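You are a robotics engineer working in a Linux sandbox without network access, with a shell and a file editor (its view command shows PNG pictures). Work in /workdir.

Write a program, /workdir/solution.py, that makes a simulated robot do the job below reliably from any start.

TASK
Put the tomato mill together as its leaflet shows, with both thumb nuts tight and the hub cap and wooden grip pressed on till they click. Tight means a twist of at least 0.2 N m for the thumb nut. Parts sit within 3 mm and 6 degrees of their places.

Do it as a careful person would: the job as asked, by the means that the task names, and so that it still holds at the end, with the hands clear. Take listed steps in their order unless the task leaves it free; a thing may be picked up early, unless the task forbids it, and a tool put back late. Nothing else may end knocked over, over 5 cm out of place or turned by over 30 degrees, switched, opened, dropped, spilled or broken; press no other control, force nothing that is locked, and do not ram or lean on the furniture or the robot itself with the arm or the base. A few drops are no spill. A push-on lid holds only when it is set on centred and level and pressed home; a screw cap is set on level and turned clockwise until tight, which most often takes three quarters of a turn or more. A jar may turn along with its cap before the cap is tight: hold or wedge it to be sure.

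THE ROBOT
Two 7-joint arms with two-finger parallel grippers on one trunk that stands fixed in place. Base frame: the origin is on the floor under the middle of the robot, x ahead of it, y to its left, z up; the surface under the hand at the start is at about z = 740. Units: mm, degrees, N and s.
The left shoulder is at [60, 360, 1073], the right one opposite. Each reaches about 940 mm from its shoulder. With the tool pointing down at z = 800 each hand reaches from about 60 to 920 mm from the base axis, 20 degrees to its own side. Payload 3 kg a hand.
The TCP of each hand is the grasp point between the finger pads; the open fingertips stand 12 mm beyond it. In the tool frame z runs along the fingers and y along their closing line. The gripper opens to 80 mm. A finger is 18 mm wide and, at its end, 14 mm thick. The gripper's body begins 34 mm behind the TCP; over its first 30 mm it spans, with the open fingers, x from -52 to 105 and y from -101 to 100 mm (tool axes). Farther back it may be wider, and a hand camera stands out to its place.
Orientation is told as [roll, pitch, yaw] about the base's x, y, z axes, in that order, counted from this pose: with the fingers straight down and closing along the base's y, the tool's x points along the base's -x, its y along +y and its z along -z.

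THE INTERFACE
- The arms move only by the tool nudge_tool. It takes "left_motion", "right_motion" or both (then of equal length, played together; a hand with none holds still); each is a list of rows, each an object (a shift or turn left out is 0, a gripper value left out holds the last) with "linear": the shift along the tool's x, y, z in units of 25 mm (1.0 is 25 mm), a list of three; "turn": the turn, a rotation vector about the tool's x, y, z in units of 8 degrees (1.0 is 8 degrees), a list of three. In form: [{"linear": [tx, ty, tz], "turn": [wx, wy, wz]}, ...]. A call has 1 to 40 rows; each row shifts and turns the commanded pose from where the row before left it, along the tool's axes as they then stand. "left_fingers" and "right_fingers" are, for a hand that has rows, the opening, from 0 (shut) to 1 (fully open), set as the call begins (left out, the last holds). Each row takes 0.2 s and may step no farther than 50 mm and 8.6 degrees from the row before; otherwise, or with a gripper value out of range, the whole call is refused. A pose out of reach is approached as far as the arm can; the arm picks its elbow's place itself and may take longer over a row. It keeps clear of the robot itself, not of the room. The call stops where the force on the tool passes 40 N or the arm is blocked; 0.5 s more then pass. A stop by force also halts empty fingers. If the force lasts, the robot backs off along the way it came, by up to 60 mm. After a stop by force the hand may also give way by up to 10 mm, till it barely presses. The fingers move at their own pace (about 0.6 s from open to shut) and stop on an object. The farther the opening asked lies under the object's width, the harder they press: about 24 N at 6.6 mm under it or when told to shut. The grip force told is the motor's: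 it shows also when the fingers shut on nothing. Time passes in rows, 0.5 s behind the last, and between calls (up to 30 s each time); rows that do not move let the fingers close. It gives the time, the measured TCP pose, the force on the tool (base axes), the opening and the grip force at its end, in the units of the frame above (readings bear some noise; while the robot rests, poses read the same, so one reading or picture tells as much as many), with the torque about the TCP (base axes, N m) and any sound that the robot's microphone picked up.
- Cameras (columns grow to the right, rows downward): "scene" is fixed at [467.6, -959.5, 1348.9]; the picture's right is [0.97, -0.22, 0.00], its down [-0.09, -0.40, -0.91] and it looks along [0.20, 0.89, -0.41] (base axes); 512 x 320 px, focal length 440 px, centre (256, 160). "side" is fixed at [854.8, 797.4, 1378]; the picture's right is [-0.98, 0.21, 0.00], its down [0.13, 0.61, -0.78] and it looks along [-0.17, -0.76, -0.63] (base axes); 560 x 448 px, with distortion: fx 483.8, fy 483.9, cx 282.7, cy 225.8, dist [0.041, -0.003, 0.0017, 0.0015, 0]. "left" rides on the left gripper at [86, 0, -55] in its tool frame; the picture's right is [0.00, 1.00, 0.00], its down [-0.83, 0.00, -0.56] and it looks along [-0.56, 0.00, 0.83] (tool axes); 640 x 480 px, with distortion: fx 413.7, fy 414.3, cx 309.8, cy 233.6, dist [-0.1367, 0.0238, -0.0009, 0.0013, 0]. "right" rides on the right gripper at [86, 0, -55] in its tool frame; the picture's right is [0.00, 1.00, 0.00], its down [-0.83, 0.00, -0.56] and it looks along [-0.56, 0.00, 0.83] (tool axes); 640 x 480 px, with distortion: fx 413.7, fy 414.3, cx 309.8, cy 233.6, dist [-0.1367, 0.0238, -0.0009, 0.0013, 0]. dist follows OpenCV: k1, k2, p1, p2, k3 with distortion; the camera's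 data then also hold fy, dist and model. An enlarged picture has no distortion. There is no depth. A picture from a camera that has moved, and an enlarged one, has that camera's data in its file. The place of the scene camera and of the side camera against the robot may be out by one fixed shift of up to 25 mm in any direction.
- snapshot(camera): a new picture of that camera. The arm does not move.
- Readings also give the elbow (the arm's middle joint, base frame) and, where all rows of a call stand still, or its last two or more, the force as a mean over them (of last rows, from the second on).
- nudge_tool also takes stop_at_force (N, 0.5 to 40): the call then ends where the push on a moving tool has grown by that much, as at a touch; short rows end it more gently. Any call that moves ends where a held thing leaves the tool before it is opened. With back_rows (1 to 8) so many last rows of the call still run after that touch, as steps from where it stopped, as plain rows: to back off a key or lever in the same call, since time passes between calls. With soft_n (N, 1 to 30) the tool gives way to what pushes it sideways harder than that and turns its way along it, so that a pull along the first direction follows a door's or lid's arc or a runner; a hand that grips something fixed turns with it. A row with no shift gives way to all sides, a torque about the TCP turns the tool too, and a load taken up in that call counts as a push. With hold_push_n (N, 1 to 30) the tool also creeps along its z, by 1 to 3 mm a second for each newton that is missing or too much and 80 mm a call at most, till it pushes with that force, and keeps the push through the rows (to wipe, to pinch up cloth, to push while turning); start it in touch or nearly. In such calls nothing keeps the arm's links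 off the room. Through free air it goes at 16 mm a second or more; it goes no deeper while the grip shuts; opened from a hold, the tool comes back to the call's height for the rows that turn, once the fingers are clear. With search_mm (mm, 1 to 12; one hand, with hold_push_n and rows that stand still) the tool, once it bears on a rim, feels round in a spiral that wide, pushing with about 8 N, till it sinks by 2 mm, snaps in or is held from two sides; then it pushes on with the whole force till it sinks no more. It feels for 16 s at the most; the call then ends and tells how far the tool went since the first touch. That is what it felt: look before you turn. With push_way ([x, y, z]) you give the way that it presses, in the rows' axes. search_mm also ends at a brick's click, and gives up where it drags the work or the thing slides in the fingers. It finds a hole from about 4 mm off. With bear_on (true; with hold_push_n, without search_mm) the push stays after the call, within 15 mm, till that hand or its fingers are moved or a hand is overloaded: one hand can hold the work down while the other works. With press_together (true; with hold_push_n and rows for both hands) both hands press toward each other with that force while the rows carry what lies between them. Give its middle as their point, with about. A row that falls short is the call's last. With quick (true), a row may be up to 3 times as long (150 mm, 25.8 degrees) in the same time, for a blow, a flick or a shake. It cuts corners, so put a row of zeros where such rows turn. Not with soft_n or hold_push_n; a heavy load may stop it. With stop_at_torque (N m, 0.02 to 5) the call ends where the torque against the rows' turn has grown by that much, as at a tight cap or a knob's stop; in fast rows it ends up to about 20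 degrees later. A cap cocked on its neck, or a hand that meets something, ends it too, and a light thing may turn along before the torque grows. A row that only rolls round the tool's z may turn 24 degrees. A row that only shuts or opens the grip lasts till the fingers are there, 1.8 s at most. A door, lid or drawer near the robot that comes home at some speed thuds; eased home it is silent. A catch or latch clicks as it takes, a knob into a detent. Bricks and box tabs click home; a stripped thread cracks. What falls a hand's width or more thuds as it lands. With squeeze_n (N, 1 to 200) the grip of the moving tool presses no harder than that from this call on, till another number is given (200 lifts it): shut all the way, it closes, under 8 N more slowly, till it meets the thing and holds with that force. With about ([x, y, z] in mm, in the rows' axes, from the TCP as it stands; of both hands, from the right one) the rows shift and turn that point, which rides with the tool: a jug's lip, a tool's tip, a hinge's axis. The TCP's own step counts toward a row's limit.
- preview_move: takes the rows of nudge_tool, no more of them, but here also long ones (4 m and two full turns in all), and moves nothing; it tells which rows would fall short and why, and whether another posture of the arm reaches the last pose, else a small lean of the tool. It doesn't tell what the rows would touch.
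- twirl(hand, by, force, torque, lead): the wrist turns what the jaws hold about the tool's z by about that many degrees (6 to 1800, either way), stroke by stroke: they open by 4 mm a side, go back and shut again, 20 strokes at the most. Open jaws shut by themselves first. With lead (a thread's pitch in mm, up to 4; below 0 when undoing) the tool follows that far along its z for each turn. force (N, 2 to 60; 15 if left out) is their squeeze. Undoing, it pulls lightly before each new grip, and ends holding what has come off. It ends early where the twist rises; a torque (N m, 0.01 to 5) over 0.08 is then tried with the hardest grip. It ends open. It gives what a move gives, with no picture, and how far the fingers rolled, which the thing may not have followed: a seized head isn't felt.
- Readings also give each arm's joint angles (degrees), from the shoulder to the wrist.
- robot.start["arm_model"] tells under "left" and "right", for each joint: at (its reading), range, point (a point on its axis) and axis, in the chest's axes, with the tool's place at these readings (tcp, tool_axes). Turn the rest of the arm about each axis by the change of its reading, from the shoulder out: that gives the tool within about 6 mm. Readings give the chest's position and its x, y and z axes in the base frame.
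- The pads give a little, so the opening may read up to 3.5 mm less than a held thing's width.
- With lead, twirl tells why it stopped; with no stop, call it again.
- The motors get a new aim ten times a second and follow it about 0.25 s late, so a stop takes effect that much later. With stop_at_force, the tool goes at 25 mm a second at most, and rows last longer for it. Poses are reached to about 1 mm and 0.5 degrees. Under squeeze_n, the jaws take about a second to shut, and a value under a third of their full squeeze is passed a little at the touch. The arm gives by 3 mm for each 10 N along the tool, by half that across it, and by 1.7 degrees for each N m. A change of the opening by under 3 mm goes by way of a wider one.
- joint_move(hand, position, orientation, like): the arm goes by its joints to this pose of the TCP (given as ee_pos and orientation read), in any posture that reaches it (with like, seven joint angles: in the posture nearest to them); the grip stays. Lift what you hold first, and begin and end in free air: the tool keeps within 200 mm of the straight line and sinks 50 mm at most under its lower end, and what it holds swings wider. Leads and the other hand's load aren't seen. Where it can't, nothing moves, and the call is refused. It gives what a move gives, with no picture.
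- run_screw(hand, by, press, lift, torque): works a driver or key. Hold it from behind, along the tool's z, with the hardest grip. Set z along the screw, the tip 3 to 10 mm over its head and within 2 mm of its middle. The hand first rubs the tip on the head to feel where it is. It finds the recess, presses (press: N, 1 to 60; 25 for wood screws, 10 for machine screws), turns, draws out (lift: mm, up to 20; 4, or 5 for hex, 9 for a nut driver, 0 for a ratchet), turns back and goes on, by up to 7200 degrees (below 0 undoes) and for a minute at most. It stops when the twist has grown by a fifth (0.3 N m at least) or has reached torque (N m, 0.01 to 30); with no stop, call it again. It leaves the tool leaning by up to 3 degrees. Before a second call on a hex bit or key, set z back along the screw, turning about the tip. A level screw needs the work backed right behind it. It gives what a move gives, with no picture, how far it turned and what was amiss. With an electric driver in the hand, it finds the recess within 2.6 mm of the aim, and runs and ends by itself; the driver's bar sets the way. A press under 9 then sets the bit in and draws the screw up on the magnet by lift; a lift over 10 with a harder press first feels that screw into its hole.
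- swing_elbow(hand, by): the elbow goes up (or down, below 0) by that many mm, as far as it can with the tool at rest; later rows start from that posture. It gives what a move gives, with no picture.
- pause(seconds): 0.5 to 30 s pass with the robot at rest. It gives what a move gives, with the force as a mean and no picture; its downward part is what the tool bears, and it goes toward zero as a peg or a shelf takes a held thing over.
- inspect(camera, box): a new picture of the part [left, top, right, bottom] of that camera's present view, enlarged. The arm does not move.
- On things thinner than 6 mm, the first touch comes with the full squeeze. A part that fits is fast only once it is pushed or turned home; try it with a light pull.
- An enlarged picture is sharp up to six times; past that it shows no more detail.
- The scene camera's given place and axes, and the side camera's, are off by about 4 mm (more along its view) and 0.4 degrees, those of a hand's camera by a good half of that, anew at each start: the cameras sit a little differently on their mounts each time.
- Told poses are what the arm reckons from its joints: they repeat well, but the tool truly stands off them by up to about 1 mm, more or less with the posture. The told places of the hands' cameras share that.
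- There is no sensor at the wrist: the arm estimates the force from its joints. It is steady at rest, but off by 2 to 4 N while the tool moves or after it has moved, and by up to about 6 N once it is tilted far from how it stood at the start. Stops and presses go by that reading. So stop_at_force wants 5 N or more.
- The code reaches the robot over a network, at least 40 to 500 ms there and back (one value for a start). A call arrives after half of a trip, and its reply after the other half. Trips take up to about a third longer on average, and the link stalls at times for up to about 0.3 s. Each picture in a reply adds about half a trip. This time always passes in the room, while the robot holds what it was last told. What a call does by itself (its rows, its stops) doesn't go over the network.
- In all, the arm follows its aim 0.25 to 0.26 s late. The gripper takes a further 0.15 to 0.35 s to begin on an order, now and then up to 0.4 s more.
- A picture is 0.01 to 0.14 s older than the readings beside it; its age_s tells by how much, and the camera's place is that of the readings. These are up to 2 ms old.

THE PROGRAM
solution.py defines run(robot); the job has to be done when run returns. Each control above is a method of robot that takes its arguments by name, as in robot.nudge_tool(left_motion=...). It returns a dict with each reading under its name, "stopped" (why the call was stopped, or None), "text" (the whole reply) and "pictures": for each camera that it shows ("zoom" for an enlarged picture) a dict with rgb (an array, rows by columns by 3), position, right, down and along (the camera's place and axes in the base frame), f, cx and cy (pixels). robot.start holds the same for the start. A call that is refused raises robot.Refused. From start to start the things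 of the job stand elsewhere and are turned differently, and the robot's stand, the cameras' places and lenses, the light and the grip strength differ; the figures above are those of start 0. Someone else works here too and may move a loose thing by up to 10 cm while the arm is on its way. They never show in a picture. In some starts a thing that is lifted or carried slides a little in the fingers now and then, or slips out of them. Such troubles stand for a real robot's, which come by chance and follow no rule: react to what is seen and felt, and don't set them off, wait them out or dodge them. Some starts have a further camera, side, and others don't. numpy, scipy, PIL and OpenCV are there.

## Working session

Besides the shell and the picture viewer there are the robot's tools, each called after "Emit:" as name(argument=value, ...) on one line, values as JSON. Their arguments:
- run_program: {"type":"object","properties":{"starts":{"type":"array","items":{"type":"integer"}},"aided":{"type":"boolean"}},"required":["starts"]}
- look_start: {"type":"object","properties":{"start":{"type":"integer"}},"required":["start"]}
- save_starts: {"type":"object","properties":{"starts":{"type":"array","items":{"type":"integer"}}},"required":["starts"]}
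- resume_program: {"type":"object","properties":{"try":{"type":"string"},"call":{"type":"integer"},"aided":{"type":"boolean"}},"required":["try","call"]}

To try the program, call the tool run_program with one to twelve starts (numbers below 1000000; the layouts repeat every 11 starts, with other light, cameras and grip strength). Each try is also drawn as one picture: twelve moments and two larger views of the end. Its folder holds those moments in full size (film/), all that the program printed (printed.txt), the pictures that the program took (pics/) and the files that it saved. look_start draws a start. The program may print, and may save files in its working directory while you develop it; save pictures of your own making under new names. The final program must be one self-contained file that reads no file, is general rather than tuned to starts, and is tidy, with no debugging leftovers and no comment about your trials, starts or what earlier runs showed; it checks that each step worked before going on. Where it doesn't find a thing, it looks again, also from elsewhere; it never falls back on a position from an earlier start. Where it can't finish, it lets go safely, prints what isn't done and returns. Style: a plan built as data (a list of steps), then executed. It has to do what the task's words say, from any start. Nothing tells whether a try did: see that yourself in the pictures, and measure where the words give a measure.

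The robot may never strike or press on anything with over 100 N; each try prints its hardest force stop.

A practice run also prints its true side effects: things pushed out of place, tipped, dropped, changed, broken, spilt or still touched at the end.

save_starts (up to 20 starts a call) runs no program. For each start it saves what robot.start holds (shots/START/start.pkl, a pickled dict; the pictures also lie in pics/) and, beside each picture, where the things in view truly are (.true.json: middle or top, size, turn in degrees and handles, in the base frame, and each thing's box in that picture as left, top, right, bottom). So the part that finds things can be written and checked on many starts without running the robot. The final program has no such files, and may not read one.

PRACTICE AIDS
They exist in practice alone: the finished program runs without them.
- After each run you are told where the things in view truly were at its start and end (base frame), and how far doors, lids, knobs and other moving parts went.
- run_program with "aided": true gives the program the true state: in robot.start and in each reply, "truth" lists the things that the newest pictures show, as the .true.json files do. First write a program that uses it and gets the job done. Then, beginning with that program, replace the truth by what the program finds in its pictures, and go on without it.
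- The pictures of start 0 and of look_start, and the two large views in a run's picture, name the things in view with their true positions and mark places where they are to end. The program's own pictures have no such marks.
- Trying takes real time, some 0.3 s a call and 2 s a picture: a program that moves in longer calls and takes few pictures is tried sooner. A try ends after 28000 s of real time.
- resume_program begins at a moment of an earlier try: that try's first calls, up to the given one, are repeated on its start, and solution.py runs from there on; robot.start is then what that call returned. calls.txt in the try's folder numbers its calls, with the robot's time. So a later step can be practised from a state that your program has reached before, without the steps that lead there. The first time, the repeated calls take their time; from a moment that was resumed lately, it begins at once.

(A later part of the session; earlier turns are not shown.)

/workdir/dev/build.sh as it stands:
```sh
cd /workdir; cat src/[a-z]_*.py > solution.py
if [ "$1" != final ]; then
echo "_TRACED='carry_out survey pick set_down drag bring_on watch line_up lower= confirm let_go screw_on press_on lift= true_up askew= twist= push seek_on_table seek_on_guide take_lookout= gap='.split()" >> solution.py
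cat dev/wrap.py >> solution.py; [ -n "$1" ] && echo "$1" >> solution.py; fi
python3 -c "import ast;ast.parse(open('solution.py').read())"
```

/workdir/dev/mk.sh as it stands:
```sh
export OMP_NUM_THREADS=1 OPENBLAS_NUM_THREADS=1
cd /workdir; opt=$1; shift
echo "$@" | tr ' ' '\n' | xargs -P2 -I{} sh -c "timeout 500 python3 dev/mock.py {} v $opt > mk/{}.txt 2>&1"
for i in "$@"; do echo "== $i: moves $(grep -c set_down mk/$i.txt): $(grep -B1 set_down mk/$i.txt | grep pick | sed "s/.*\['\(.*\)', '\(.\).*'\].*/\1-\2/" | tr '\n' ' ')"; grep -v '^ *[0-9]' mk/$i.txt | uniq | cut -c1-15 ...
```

```bash
cd /workdir; cat src/g_bench.py src/h_planning.py
```

```text
# ---------------------------------------------------------------- what is known of the table

AREA = (480, -400), (990, 520)      # the part of the table that the hands may get to
NOTHING = np.zeros((0, 3))
Sighting = namedtuple("Sighting", "merit score fit")


def patches_within(mask, region, least):
    """The connected patches of the mask that have at least so many cells within the region."""
    patches, count = ndimage.label(mask)
    return mask & (np.bincount(patches[region], minlength=count + 1)[patches] >= least)


class Bench:
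    """The parts, the bare table top and whatever else lies on it."""

    def __init__(self):
        self.parts = [Part(kind) for kind in KINDS for _ in range(2 if kind in ("nut", "sleeve") else 1)]
        self.stand = self.parts[0]
        self.stand.fitted = True
        self.mill = pose(turn=(0, 0, -90))      # the stand's last known pose, its x to the robot's right
        self.slide = np.zeros(3)                # how far it is still to be slid
        self.clutter, self.table, self.inland, self.mapped = NOTHING, None, None, False

    def known(self, but=()):
        return [part for part in self.parts if part.pose is not None and part not in but
                and not (part.fitted and self.stand.pose is None)]

    def loose(self, but=()):
        return [part for part in self.known(but) if not part.fitted]

    def missing(self):
        return [part for part in self.parts if part.pose is None]

    def fitted(self, kind):
        return next(part for part in self.parts if part.fitted and part.kind == kind)

    def bodies(self, but=()):
        return [(part.shape, part.pose) for part in self.known(but)]

    def mill_bodies(self):
        return self.bodies(self.loose())

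    def mill_points(self):
        return np.vstack([NOTHING] + [part.points() for part in self.known(self.loose())])

    def relief(self, but=(), extra=NOTHING):
        return Relief(np.vstack([self.clutter, extra] + [part.points() for part in self.known(but)]))

    def foreseen(self, part):
        """The bulk of the mill as it will stand when this part's turn comes."""
        T = nudged(self.mill, self.slide)
        bowl = [] if part.kind in ("cup", "bowl") else [apply(raised(T, 78), SHAPES["bowl"].cloud)]
        return np.vstack([self.stand.points(T)] + bowl)

    def put(self, part, T):
        """Note a part's pose; what is fitted to the stand goes along with it."""
        if part is self.stand:
            yaw = heading(self.mill[:3, 0])
            T = pose((*T[:2, 3], TABLE), (0, 0, yaw + wrap(heading(T[:3, 0]) - yaw, 180)))
            for other in self.parts[1:]:
                if other.fitted:
                    other.pose = T @ inverse(self.mill) @ other.pose
            self.mill = T
        part.pose = T

    def refit(self, part, views, T=None):
        """Fit a part that lies still, or the mill as a whole, near a pose."""
        T = part.pose if T is None else T
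        level = abs(T[2, 2]) > 0.999
        spread = (3, 3, 0.4, *[0.05 if level else 1.5] * 2, 5 if part.period or not level else 0)
        riders = [other for other in self.parts if part.fitted and other.fitted and other is not part]
        bodies = [(part.shape, T)] + [(other.shape, T @ inverse(self.mill) @ other.pose) for other in riders]
        result = fit(bodies, views, spread, self.bodies([part] + riders))
        return result._replace(pose=slid_to(T, result.pose)) if level else result

    def recheck(self, views, near=np.inf):
        """See whether things so near a camera are still where they were; returns those that are gone."""
        gone = []
        for part in self.loose() + [self.stand] * (self.stand.pose is not None):
            if any(view.within(view.project(part.middle()), 25) and flat(part.middle() - view.tool[:3, 3]) < near
                   for view in views):
                result = self.refit(part, views)
                if result.shown > 0.45 and result.quality < 0.3:
                    gone.append(part)
                elif result.shown > 0.3 and result.good and flat((result.pose - part.pose)[:3, 3]) > 3:
                    self.put(part, result.pose)
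        for part in gone:
            part.pose = None
        return gone

    def sightings(self, part, sweeps, rests):
        """Fits of the part, lying in one of these rests, wherever the views suggest it: the likeliest first."""
        large = part.shape.radius > 70
        sweep = sweeps[large]
        cells = Relief.cells(sweep.places())
        doubt = 0.2 * (Relief(self.clutter).widened(10)[cells] > TABLE)
        if self.table is not None:
            doubt[self.table[cells] < 16] = 2
        for other in self.known():
            doubt[sweep.cover(other.points())] = 2
        found = []
        for rest, period in rests:
            for score, T in sweep.guesses(part.shape, rest, period, doubt, 3 if large else 6):
                result = self.refit(part, sweep.views, T)
                vain = sum(flat(place - apply(T, part.shape.middle)) < 15 for place in part.decoys)
                if result.shown > 0.2:
                    found.append(Sighting(0.6 * result.quality + 0.6 * score - 0.3 * vain, score, result))
        return sorted(found, key=lambda sighting: -sighting.merit)

    def turned_best(self, part, views, T):
        """The best fit at any turn about the vertical; only its faint ears tell how a bowl is turned."""
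        angles = range(0, 180, 7) if part.kind == "bowl" else [0]
        return max((self.refit(part, views, nudged(T, turn=angle * Z)) for angle in angles), key=lambda result: result.quality)

    def search(self, sweeps):
        """Note the missing parts that plainly stand upright on the table."""
        for part in self.missing():
            for _, score, result in self.sightings(part, sweeps, part.rest_poses()[:1]):
                if part.pose is None and result.quality > 0.42 and result.shown > 0.3 and score > 0.5:
                    self.put(part, self.turned_best(part, sweeps[0].views, result.pose).pose)

    def read_table(self, views):
        """Map the bare table top, and take what is neither table nor part for something to keep off."""
        sweep = Sweep(views, *AREA, 3)
        plain, odd = np.zeros((2, *sweep.shape))
        for view, spots, shown in sweep.warps(9):
            unexplained = np.ones(view.free.shape, np.uint8)
            for part in self.known():
                outline = view.project(part.points(), keep=True)
                cv2.fillConvexPoly(unexplained, cv2.convexHull(np.round(outline).astype(np.int32)), 0)
            shown = shown * cv2.remap(cv2.erode(unexplained, None, iterations=5), spots, None, cv2.INTER_NEAREST)
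            colours = view.sample(spots)
            level = np.log((colours.mean(-1) + 6) / (view.grey.mean() + 6))
            rough = cv2.morphologyEx(level, cv2.MORPH_GRADIENT, np.ones((3, 3), np.uint8))
            bare = (view.tone(colours, "steel") > 0.4) & (level > -0.7) & (level < 0.45) & (rough < 0.25)
            plain, odd = plain + shown * bare, odd + shown * ~bare
        places = sweep.places()
        points = np.vstack([part.points() for part in self.known()])[:, :2]
        among = Relief.inland(points)[Relief.cells(places)] > 0
        table = patches_within(ndimage.binary_opening(plain > odd, iterations=2), among, 30)
        around = np.array(list(itertools.product(*zip(points.min(0) - (70, 160), points.max(0) + (25, 10)))))
        self.table, self.mapped = Relief.inland(places[table]), not self.missing()
        self.inland = np.minimum(self.table, Relief.inland(around))
        things = ndimage.binary_opening((odd >= plain) & (odd > 0), np.ones((3, 3)))
        things = ndimage.binary_closing(patches_within(things, self.inland[Relief.cells(places)] > 25, 100), iterations=3)
        heights = np.where(ndimage.binary_erosion(things, iterations=3), 27, 12)       # a rim may be mere shadow
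        self.clutter = np.c_[places[things], TABLE + heights[things]]


# ---------------------------------------------------------------- choosing ways, grasps and places

HIGH = TABLE + 215      # an empty hand travels at least this high
# others are the loose parts in the way; room is the space that a plan needs, as points.
Hold = namedtuple("Hold", "cost hand grasp start tool others")
Spot = namedtuple("Spot", "cost tool settled others room")
Push = namedtuple("Push", "cost hand tool shift others room")
STANDOFF = 7            # how far behind a part the fingers come down to push it
NOWHERE = Spot(np.inf, None, None, set(), NOTHING)


def route(hand, goal, relief):
    """Poses that lead to a point over the goal: high for an empty hand, as low as is clear for a loaded one."""
    body = hand_points(hand.width)[::2]
    if hand.held:
        body = np.vstack([body, hand.held.points(hand.grasp)])
    pace, berth, margin, floor = (25, 14, 14, TABLE) if hand.held else (42, 24, 25, HIGH)
    straight = [hand.aim] + hand.line(hand.aim, goal, 5, 2)
    aside = np.cross(unit((goal - hand.aim)[:3, 3] * (1, 1, 0)), Z)
    best = np.inf, None
    for detour in (0, 50, -50, 100, -100) if hand.held else (0,):
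        via = [nudged(straight[len(straight) // 2], detour * aside)] if detour else []
        ends = [raised(T, TABLE - T[2, 3]) for T in [hand.aim] + via + [goal]]
        poses = ends[:1] + sum((hand.line(a, b, pace) for a, b in zip(ends, ends[1:])), [])
        gaps = np.array([relief.gap(np.vstack([apply(T, body), hand.forearm(T)]), berth) for T in poses])
        heights = np.maximum(TABLE + margin - gaps, floor)
        heights[-1] = max(heights[-1], goal[2, 3])
        heights = ndimage.maximum_filter1d(heights, 3)
        heights = np.minimum(np.maximum.accumulate(heights), np.maximum.accumulate(heights[::-1])[::-1])
        if not hand.held:
            heights = np.maximum(heights, np.linspace(hand.aim[2, 3], goal[2, 3], len(poses)))
        poses = [raised(T, height - TABLE) for T, height in zip(poses, heights)]
        cost = (heights - TABLE).sum() + 2 * abs(detour) + 1e4 * sum(np.isinf(hand.strain(T)) for T in poses[1:-1])
        best = min(best, (cost, poses), key=lambda pair: pair[0])
    return best[1]


def backed(tool):
    """The pose from which the fingers slide onto a part."""
    return tool @ pose((0, 0, -18))


def awkwardness(hand, tool, opening, relief):
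    """How hard it is for the hand to take hold, or let go, in this pose; infinite where it can't."""
    lean = 180 - tilt_of(tool)
    cost = 0.4 * lean + hand.strain(tool) if lean < 72 else np.inf
    for T in (tool, backed(tool))[:1 + (lean > 10)]:
        if cost < np.inf:
            cost += relief.crowding(T, opening) / (1 + (lean > 10))
    headroom = relief.gap(hand.forearm(tool), 14) if cost < np.inf else 0
    return cost + 30 * (headroom < 25) if headroom > 8 else np.inf


def arm_room(hand, tool, opening):
    """The space that an arm takes up to grasp in this pose, as points."""
    body = hand_points(opening)
    return np.vstack([apply(tool, body), apply(backed(tool), body), hand.forearm(tool) - 14 * Z])


def toll(parts):
    """The cost of moving these parts out of the way."""
    return sum(100 + 2 * part.shape.radius for part in parts)


class Room:
    """What stands round a part, now or later on.

    With clearing, loose parts count as things that may be moved first.
    """

    def __init__(self, bench, part, clearing=False, later=False):
        extra = bench.foreseen(part) if later else NOTHING
        self.part, self.relief = part, bench.relief([part], extra)
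        self.loose = {other: Relief(other.points()) for other in bench.loose([part]) if clearing}
        self.fixed = bench.relief([part, *self.loose], extra) if clearing else self.relief

    def hindrance(self, hand, tool, opening=None):
        """How hard it is to take hold in this pose, and the loose parts that have to go first."""
        opening = self.part.width + SPARE if opening is None else opening
        cost = awkwardness(hand, tool, opening, self.relief)
        if cost < np.inf or not self.loose:
            return cost, set()
        cost = awkwardness(hand, tool, opening, self.fixed) + 20
        return cost, {other for other, relief in self.loose.items()
                      if cost < np.inf and flat(other.middle() - tool[:3, 3]) < 170 + 4 * other.shape.radius
                      and awkwardness(hand, tool, opening, relief) == np.inf}

    def holds(self, hand, T, fitting=False):
        """The ways for the hand to pick the part up from the pose T, the easiest first."""
        part, found = self.part, []
        for U in [T] + [part.turned_over(T)] * part.flips:
            for grasp in part.grasps:
                tool = U @ grasp.pose
                if tool[2, 2] < -0.69 and abs(tool[2, 1]) < 0.14 + abs(grasp.pose[2, 1]) and (grasp.fits or not fitting):
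                    cost, others = self.hindrance(hand, tool)
                    if cost < np.inf:
                        cost += grasp.cost + 0.03 * abs(hand.yaw(tool) - hand.yaw(hand.aim))
                        found.append(Hold(cost, hand, grasp.pose, U, tool, others))
        return sorted(found, key=lambda hold: hold.cost + toll(hold.others))


def tipped(up, towards_up, most):
    """The rotation that turns the direction up onto towards_up, by at most so many degrees."""
    angle = np.degrees(np.arccos(np.clip(up @ towards_up, -1, 1)))
    return pose(turn=unit(np.cross(up, towards_up) + 1e-7 * Y) * min(angle, most))


def set_downs(part, grasp, rank):
    """Tool poses over the origin that stand a part, held so, on the table in its rest of that rank.

    Each comes with the pose that the part then settles in. It may be let go leaning a little.
    """
    up = grasp[:3, :3] @ part.rests[rank]
    if part.period == 0 and abs(part.rests[rank][2]) < 0.5:
        up = unit(-Z + grasp[2, 2] * grasp[:3, 2] + 1e-6 * X)
    elif part.flips:
        up = up * -np.sign(up[2])
    for lean in (0, 6, 11, 16):
        tool = tipped(apply(tipped(up, -Z, lean), up), Z, 180)
        tool = raised(tool, TABLE - part.shape.bottom(tool @ grasp))
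        if apply(tool, hand_points(part.width + SPARE))[:, 2].min() > TABLE + 1 and tool[2, 2] < -0.35:
            settled = tipped(tool[:3, :3] @ up, Z, 180)
            return [(tool, part.resting(nudged(tool @ grasp, turn=turn_of(settled))))]
    return []


class Places:
    """The spots of the table where a part may be left: for the left hand, or if need be anywhere."""

    def __init__(self, bench, room, left, reserved, anywhere):
        self.room, self.part, self.left, self.inland, self.anywhere = room, room.part, left, bench.inland, anywhere
        self.later, tall = Room(bench, self.part, bool(room.loose), later=True), self.part.shape.high[2]
        heights = room.fixed.widened(4) - TABLE
        taken = Relief(reserved[reserved[:, 2] < TABLE + tall + 12] * (1, 1, 0) + (TABLE + 1) * Z).widened(10) - TABLE
        far = [Relief.CELL * cv2.distanceTransform((np.maximum(heights, taken) < level).astype(np.uint8), cv2.DIST_L2, 3)
               for level in (0.5, 45)]
        self.space = np.minimum(far[0] * (0.65 if tall > 45 else 1), far[1] * 0.6)
        spots = Relief.LOW + Relief.CELL * (np.argwhere((self.inland > 25)[::5, ::5]) * 5 + 0.5)
        reach = np.linalg.norm(spots - left.shoulder[:2], axis=1)
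        self.spots = spots[(reach < 785) | anywhere]
        self.remote = toll([self.part]) * (reach[(reach < 785) | anywhere] >= 785)

    def options(self, hold, rank):
        """Set-downs on which the part finds room, the likeliest first: cost, tool and part poses, parts in the way."""
        options, loose = [], list(self.room.loose)
        for tool, settled in set_downs(self.part, inverse(hold.grasp), rank):
            for angle in range(0, 360, 20):
                turn = pose(turn=(0, 0, angle + yaw_of(hold.tool) - yaw_of(tool)))
                footprint = self.part.points(turn @ settled)[::len(self.part.shape.cloud) // 80 + 1, :2]
                cells = Relief.cells(self.spots[:, None] + footprint)
                space, inland = self.space[cells].min(1), self.inland[cells].min(1)
                met = np.array([self.room.loose[other].widened(14)[cells].max(1) > TABLE for other in loose], bool)
                met = met.reshape(len(loose), len(self.spots))
                costs = (0.12 * np.linalg.norm(self.spots - hold.tool[:2, 3], axis=1) + 0.15 * abs(wrap(angle))
                         + 2.5 * np.maximum(32 - space, 0) + 0.8 * np.maximum(60 - inland, 0) + self.remote)
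                options += [(costs[i], pose((*self.spots[i], 0)) @ turn, tool, settled,
                             hold.others | {other for other, hit in zip(loose, met[:, i]) if hit})
                            for i in np.flatnonzero((space > 4) & (inland > 18))]
        return sorted(options, key=lambda option: option[0] + toll(option[-1]))

    def best(self, hold, rank):
        """The best spot for the part, held so, to lie in its rest of that rank."""
        hand, best, tried = hold.hand, NOWHERE, 0
        for cost, move, tool, settled, others in self.options(hold, rank):
            if cost + toll(others) >= best.cost or tried > 60:
                break
            tool, settled = move @ tool, move @ settled
            more, crowd = self.room.hindrance(hand, tool)
            cost, others = cost + more + 0.1 * abs(hand.yaw(tool) - hand.yaw(hold.tool)), others | crowd
            if cost + toll(others) < best.cost:
                tried += 1
                again = self.later.holds(self.left, settled, fitting=rank == 0)[:1]
                if again or self.anywhere and flat(settled[:3, 3] - self.left.shoulder) > 780:
                    others = others.union(*[next_hold.others for next_hold in again])
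                    cost += toll(others) + (again[0].cost if again else 30)
                    poses = [(hand, hold.tool), (hand, tool)] + [(self.left, next_hold.tool) for next_hold in again]
                    room = [arm_room(arm, T, self.part.width + SPARE) for arm, T in poses]
                    spot = Spot(cost, tool, settled, others, np.vstack(room + [self.part.points(settled)]))
                    best = min(best, spot, key=lambda spot: spot.cost)
        return best


def pushers(hand, part, way):
    """Poses in which the hand's shut fingers stand just behind the part, to push it that way."""
    middle, outward = part.middle() * (1, 1, 0), unit((part.middle() - hand.shoulder) * (1, 1, 0))
    points = part.points() - middle
    rear = (points @ way)[(points[:, 2] < TABLE + 14) & (np.abs(points @ np.cross(Z, way)) < 14)].min(initial=0)
    for yaw, lean in itertools.product(range(0, 360, 90), (0 * Z, 26 * way, 26 * outward, 42 * outward)):
        tool = tool_pose((0, 0, 0), heading(way) + yaw, np.cross(lean, Z))
        tips = apply(tool, finger_points(0))
        tips = tips[tips[:, 2] < tips[:, 2].min() + 11]
        yield nudged(tool, middle + (rear - STANDOFF - (tips @ way).max()) * way + (TABLE + 3 - tips[:, 2].min()) * Z)


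def pushes(bench, hands, part):
    """Ways to push a part out of a tight place, the best first."""
    room, itself, found = Room(bench, part, clearing=True), Relief(part.points()), []
    touching = lambda relief, shift, berth: np.mean(relief.widened(berth)[Relief.cells(part.points() + shift)] > TABLE)
    for angle in heading(part.pose[:3, 0]) + np.arange(0, 360, 30):
        way = towards(angle)
        starts = [(*room.hindrance(hand, tool, 0), hand, tool) for hand in hands for tool in pushers(hand, part, way)
                  if awkwardness(hand, tool, 0, itself) < np.inf]
        for far in range(20, 121, 20):
            ends = [room.hindrance(hand, nudged(tool, (far + STANDOFF) * way), 0) for *_, hand, tool in starts]
            met = {other for other, relief in room.loose.items() if touching(relief, far * way, 4) > touching(relief, 0, 4)}
            starts = [(max(cost, more), others | crowd | met, hand, tool)
                      for (cost, others, hand, tool), (more, crowd) in zip(starts, ends) if cost + more < np.inf]
            if (not starts or touching(room.fixed, far * way, 4) > touching(room.fixed, 0, 4)
                    or bench.inland[Relief.cells(part.points() + far * way)].min() < 10):
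                break
            cost, others, hand, tool = min(starts, key=lambda start: start[0] + toll(start[1]))
            cost += min((hold.cost + toll(hold.others | others) for taker in hands
                         for hold in room.holds(taker, nudged(part.pose, far * way))), default=2000 + toll(others))
            space = np.vstack([arm_room(hand, tool, 0), part.points()])
            found.append(Push(cost + 0.3 * far + 100 * touching(room.fixed, far * way, 24), hand, tool, far * way, others,
                              np.vstack([space + share * far * way for share in (0, 0.5, 1)])))
    return sorted(found, key=lambda push: push.cost)


def lookouts(hand, other, targets, bodies, relief, beside):
    """Poses from which the hand's camera sees the targets, the best first.

    Each target is a set of points with the bodies, besides the given ones, that may hide them.
    With beside, the view is a low one, across the other hand's line of sight.
    """
    focus = np.mean([points.mean(0) for points, _ in targets], 0)
    straight, across = heading(focus - hand.shoulder), heading(focus - apply(other.tool, CAMERA[:3, 3]))
    crowd = cKDTree(apply(other.tool, hand_points(other.width)))
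    asides, dips = (range(-12, 70, 12), (16, 27, 38)) if beside else (range(-100, 101, 20), (42, 56))
    options = []
    for aside, dip, distance in itertools.product(asides, dips, (270, 350)):
        level = towards(straight + aside)
        eye = focus - distance * (level * np.cos(np.radians(dip)) - Z * np.sin(np.radians(dip)))
        tool = tool_pose((0, 0, 0), straight + aside, np.cross(level, Z) * (56 - dip))
        tool = nudged(tool, eye - apply(tool, CAMERA[:3, 3]))
        body = np.vstack([apply(tool, hand_points(80)[::3]), hand.forearm(tool)])
        if hand.strain(tool) < 15 and relief.gap(body, 24) > 20 and crowd.query(body, distance_upper_bound=60)[0].min() > 55:
            shown = min(in_sight(points, eye, bodies + more).mean() for points, more in targets)
            angle = abs(np.sin(np.radians(straight + aside - across))) if beside else 1 - abs(aside) / 1000
            options.append(((0.05 + shown) * angle / np.sqrt(distance), tool))
    return [tool for _, tool in sorted(options, key=lambda option: -option[0])]
```

```bash
cd /workdir; sh dev/mk.sh x 0 1 2 3
```

```text
== 0: moves 8: bridge-l spindle-r grip-r nut-l sieve-r spring-r nut-r cap-r 
START 0 time 982 calls 516 pics 124 cpu 49 fitted 13
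== 1: moves 6: bridge-l sleeve-l spindle-r sieve-r spring-r grip-r 
START 1 time 905 calls 477 pics 118 cpu 37 fitted 13
== 2: moves 5: bridge-l spindle-r grip-r sieve-r spring-r 
START 2 time 868 calls 457 pics 115 cpu 48 fitted 13
== 3: moves 9: bridge-l sieve-r spindle-r sleeve-l sleeve-l spring-r nut-r grip-r cap-r 
START 3 time 1000 calls 533 pics 127 cpu 44 fitted 13
```

```bash
cd /workdir; sh dev/build.sh "TRIES=5"; wc solution.py; cat dev/wrap.py; cat src/a_shapes.py | head -60
```

```text
  2176  13616 114576 solution.py


# ================= development wrapper
import sys, time, pickle, traceback
_KIND={'mill stand':'stand','catch cup':'cup','mill bowl':'bowl','sieve disc':'sieve','paddle spindle':'spindle','steel spring':'spring','bridge bar':'bridge','spacer sleeve':'sleeve','crank arm':'crank','thumb nut':'nut','hub cap':'cap','wooden grip':'grip'}
class _D: best=None; t=0.0; n=0; calls=0; truth=[]; fits=[]; log=None; job=None; depth=0
def _log(*a):
    _D.log.write('%6.1f #%d '%(_D.t,_D.calls)+' '*_D.depth+' '.join(str(x) for x in a)+'\n'); _D.log.flush()
def _r(v,n=1): return '('+','.join('%.*f'%(n,x) for x in np.ravel(v))+')'
def _kind(shape): return next((k for k in SHAPES if SHAPES[k] is shape),'FINGER' if shape is FINGER else 'PALM')
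def _true(kind,at):
    c=[t for t in _D.truth if _KIND.get(t['name'])==kind]
    if not c: return ''
    t=min(c,key=lambda t:np.linalg.norm(np.array(t['centre'])-at))
    return 'TRUE %s y%s t%s z%s'%(_r(t['centre'],0),t['yaw'],t['tilt'],_r(t['foot_top_z'],0))
_call=Hand.call
def _hcall(self,control,**k):
    try: r=_call(self,control,**k)
    except Exception as e:
        _log('REFUSED',control,self.name,str(e)[:300]); raise
    _D.t=r.get('time_s',_D.t); _D.calls+=1
    if r.get('pictures'):
        _D.n+=len(r['pictures'])
        if r.get('truth'): _D.truth=r['truth']
    n=self.name
    if control=='twirl': _log('twirl',{a:b for a,b in k.items() if a!='hand'},[l for l in r['text'].split('\n') if not l.startswith(('left_','right_','chest','time'))],_r(r[n+'_ee_pos']),r[n+'_width'],'T',_r(r[n+'_torque'],2),'STOP',r['stopped'])
    elif control=='joint_move': _log('JOINT_MOVE',n,_r(r[n+'_ee_pos']),_r(r[n+'_joint angles'],0),r['stopped'])
    elif control=='preview_move':
        if 'fall short' in r['text']: _log('preview',n,r['text'][:260].replace('\n',' '))
    elif control=='nudge_tool':
        extra={a:(round(b,2) if isinstance(b,float) else b) for a,b in k.items() if not a.endswith('_motion')}
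        _log('.',n[0],len(k[n+'_motion']),extra or '',_r(r[n+'_ee_pos']),_r(r[n+'_orientation']),'F',_r(r[n+'_force']),('T'+_r(r[n+'_torque'],2)) if 'stop_at_torque' in k else '','w',r[n+'_width'],('J'+_r(r[n+'_joint angles'],0)) if len(k[n+'_motion'])>7 and 'stop_at_force' not in k or r['stopped'] and 'blocked' in r['stopped'] else '',('STOP '+r['stopped'][:110]) if r['stopped'] else '',('HEARD '+str(r['heard'])) if r.get('heard') else '')
    return r
Hand.call=_hcall
_look=Hand.look
def _hlook(self,points=None):
    v=_look(self,points); v.serial=_D.n; v.zoom=points is not None; return v
Hand.look=_hlook
_fit=fit
def fit(bodies,views,spread,others=(),spans=(5,2,1),axes=None,near=None):
    r=_fit(bodies,views,spread,others,spans,axes,near)
    f=sys._getframe(1); names=[]
    while f and len(names)<3:
        if not f.f_code.co_name.startswith('<') and f.f_code.co_name not in('g','best_fit'): names.append(f.f_code.co_name)
        f=f.f_back
    who,up=names[:2]
    if who=='fit_after': who,up=names[1:]
    if up=='sightings' or names[2]=='search': return r
    if who=='fit_turn':
        _D.turns=getattr(_D,'turns',[])+[r]
        if len(_D.turns)==5:
            b=best_fit(_D.turns); _D.turns=[]; _log('turn',up,_kind(bodies[0][0]),'e%.2f c%.2f s%.2f'%b[1:],'y%.1f t%.1f'%(heading(b.pose[:3,0]),tilt_of(b.pose)),_true(_kind(bodies[0][0]),b.pose[:3,3]))
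        return r
    k=_kind(bodies[0][0]); names=lambda bs:[(_kind(s),T) for s,T in bs]
    _D.fits.append(dict(t=_D.t,who=who,up=up,bodies=names(bodies),others=names(others),spread=spread,spans=spans,axes=axes,near=near is not None,result=tuple(r),
        views=[dict(serial=v.serial,zoom=v.zoom,hand=v.hand,tool=v.tool,opening=v.opening,camera=v.camera,grey=v.grey,blockers=names(v.blockers)) for v in views]))
    d=(r.pose-bodies[0][1])[:3,3]
    multi=who in('see_held','fit_on_guide') or up=='turned_best'
    if multi and _D.best and _D.best[0]==(who,_D.calls) and _D.best[1]>=r.quality: return r
    _D.best=((who,_D.calls),r.quality)
    if up!='recheck' or (r.shown>.3 and (r.quality<.4 or flat(d)>2.5)):
        _log('fit%d'%(len(_D.fits)-1),who,up if who=='refit' else '',k+'+'*(len(bodies)>1)+'~'*(near is not None),[v.hand[0]+str(v.serial) for v in views],'e%.2f c%.2f s%.2f'%r[1:],'d',_r(d),_r(turn_of(r.pose@inverse(bodies[0][1]))),'mid',_r(apply(r.pose,bodies[0][0].middle)),'y%.1f t%.1f'%(heading(r.pose[:3,0]),tilt_of(r.pose)),_true(k,r.pose[:3,3]))
    return r
def _trace(cls,name,result=False):
    f=getattr(cls,name)
    def g(self,*a,**k):
        _log('>',name,*[x.kind if hasattr(x,'kind') else x.name if hasattr(x,'name') else x.hand.name if hasattr(x,'hand') and hasattr(x.hand,'name') else '' for x in a]); _D.depth+=1
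        try:
            r=f(self,*a,**k)
            if result: _log('<',name,_r(r))
            return r
        except Trouble as e:
            if not hasattr(e,'logged'): e.logged=1; _log('TROUBLE',e)
            raise
        finally:
            _D.depth-=1
            if name=='carry_out': pickle.dump(_D.fits,open('fits.pkl','wb'))
    setattr(cls,name,g)
for _n in _TRACED:
    if hasattr(Job,_n.rstrip('=')): _trace(Job,_n.rstrip('='),_n.endswith('='))
_search=Bench.search
_sightings=Bench.sightings
def _rec(self,views,missing):
    _D.fits.append(dict(t=_D.t,who='search',missing=missing,parts=[(p.kind,p.pose,p.fitted) for p in self.parts],views=[dict(serial=v.serial,zoom=v.zoom,hand=v.hand,tool=v.tool,opening=v.opening,camera=v.camera,grey=v.grey,blockers=[(_kind(s),T) for s,T in v.blockers]) for v in views]))
def _bsearch(self,sweeps):
    before=self.missing(); _search(self,sweeps)
    _log('search: missing',[p.kind for p in self.missing()]); _rec(self,sweeps[0].views,[p.kind for p in before])
def _bsight(self,part,sweeps,rests,*a):
    r=_sightings(self,part,sweeps,rests,*a)
    if sys._getframe(1).f_code.co_name!='search':
        _rec(self,sweeps[0].views,[part.kind]); at=apply(r[0].fit.pose,part.shape.middle) if r else np.zeros(3)
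        _log('sightings%d'%(len(_D.fits)-1),part.kind,' | '.join('%s t%d m%.2f sc%.2f q%.2f'%(_r(apply(x.fit.pose,part.shape.middle),0),tilt_of(x.fit.pose),x.merit,x.score,x.fit.quality) for x in r[:3]),_true(part.kind,at))
    return r
Bench.search=_bsearch; Bench.sightings=_bsight
_run=run
def run(robot):
    _D.log=open('log.txt','w')
    try: _run(robot)
    except Exception:
        print(traceback.format_exc()[-1500:]); _log(traceback.format_exc())
    pickle.dump(_D.fits,open('fits.pkl','wb'))
    print('sim time %.0f, calls %d, cpu %.0f'%(_D.t,_D.calls,time.process_time()))
"""Put the tomato mill together.

The left hand builds the mill with its fingers pointing down. The right hand fetches what lies
beyond the left one's reach and watches each fit from the side. Parts are found by matching solid
models of them to the hand cameras' pictures. Units are mm, degrees and N; poses are 4 x 4 matrices.
"""
import functools
import itertools
from collections import namedtuple

import cv2
import numpy as np
from scipy import ndimage
from scipy.spatial import cKDTree
from scipy.spatial.transform import Rotation

# ---------------------------------------------------------------- poses

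X, Y, Z = np.eye(3)


def pose(at=(0, 0, 0), turn=(0, 0, 0)):
    """A pose from a place and a rotation vector in degrees."""
    T = np.eye(4)
    T[:3, :3] = cv2.Rodrigues(np.radians(np.asarray(turn, float)))[0]
    T[:3, 3] = at
    return T


def inverse(T):
    out = np.eye(4)
    out[:3, :3] = T[:3, :3].T
    out[:3, 3] = -T[:3, 3] @ T[:3, :3]
    return out


def apply(T, points):
    return np.asarray(points, float) @ T[:3, :3].T + T[:3, 3]


def nudged(T, shift=(0, 0, 0), turn=(0, 0, 0)):
    """T shifted along the base axes and turned about its own origin."""
    out = pose(turn=turn) @ T
    out[:3, 3] = T[:3, 3] + shift
    return out


def turn_of(R):
    return np.degrees(Rotation.from_matrix(R[:3, :3]).as_rotvec())


def slid_to(T, other):
    """T moved toward the other pose as far as a level slide and a turn about the vertical go."""
    return nudged(T, (other - T)[:3, 3] * (1, 1, 0), turn_of(other @ inverse(T)) * Z)


def heading(v):
    return float(np.degrees(np.arctan2(v[1], v[0])))
```

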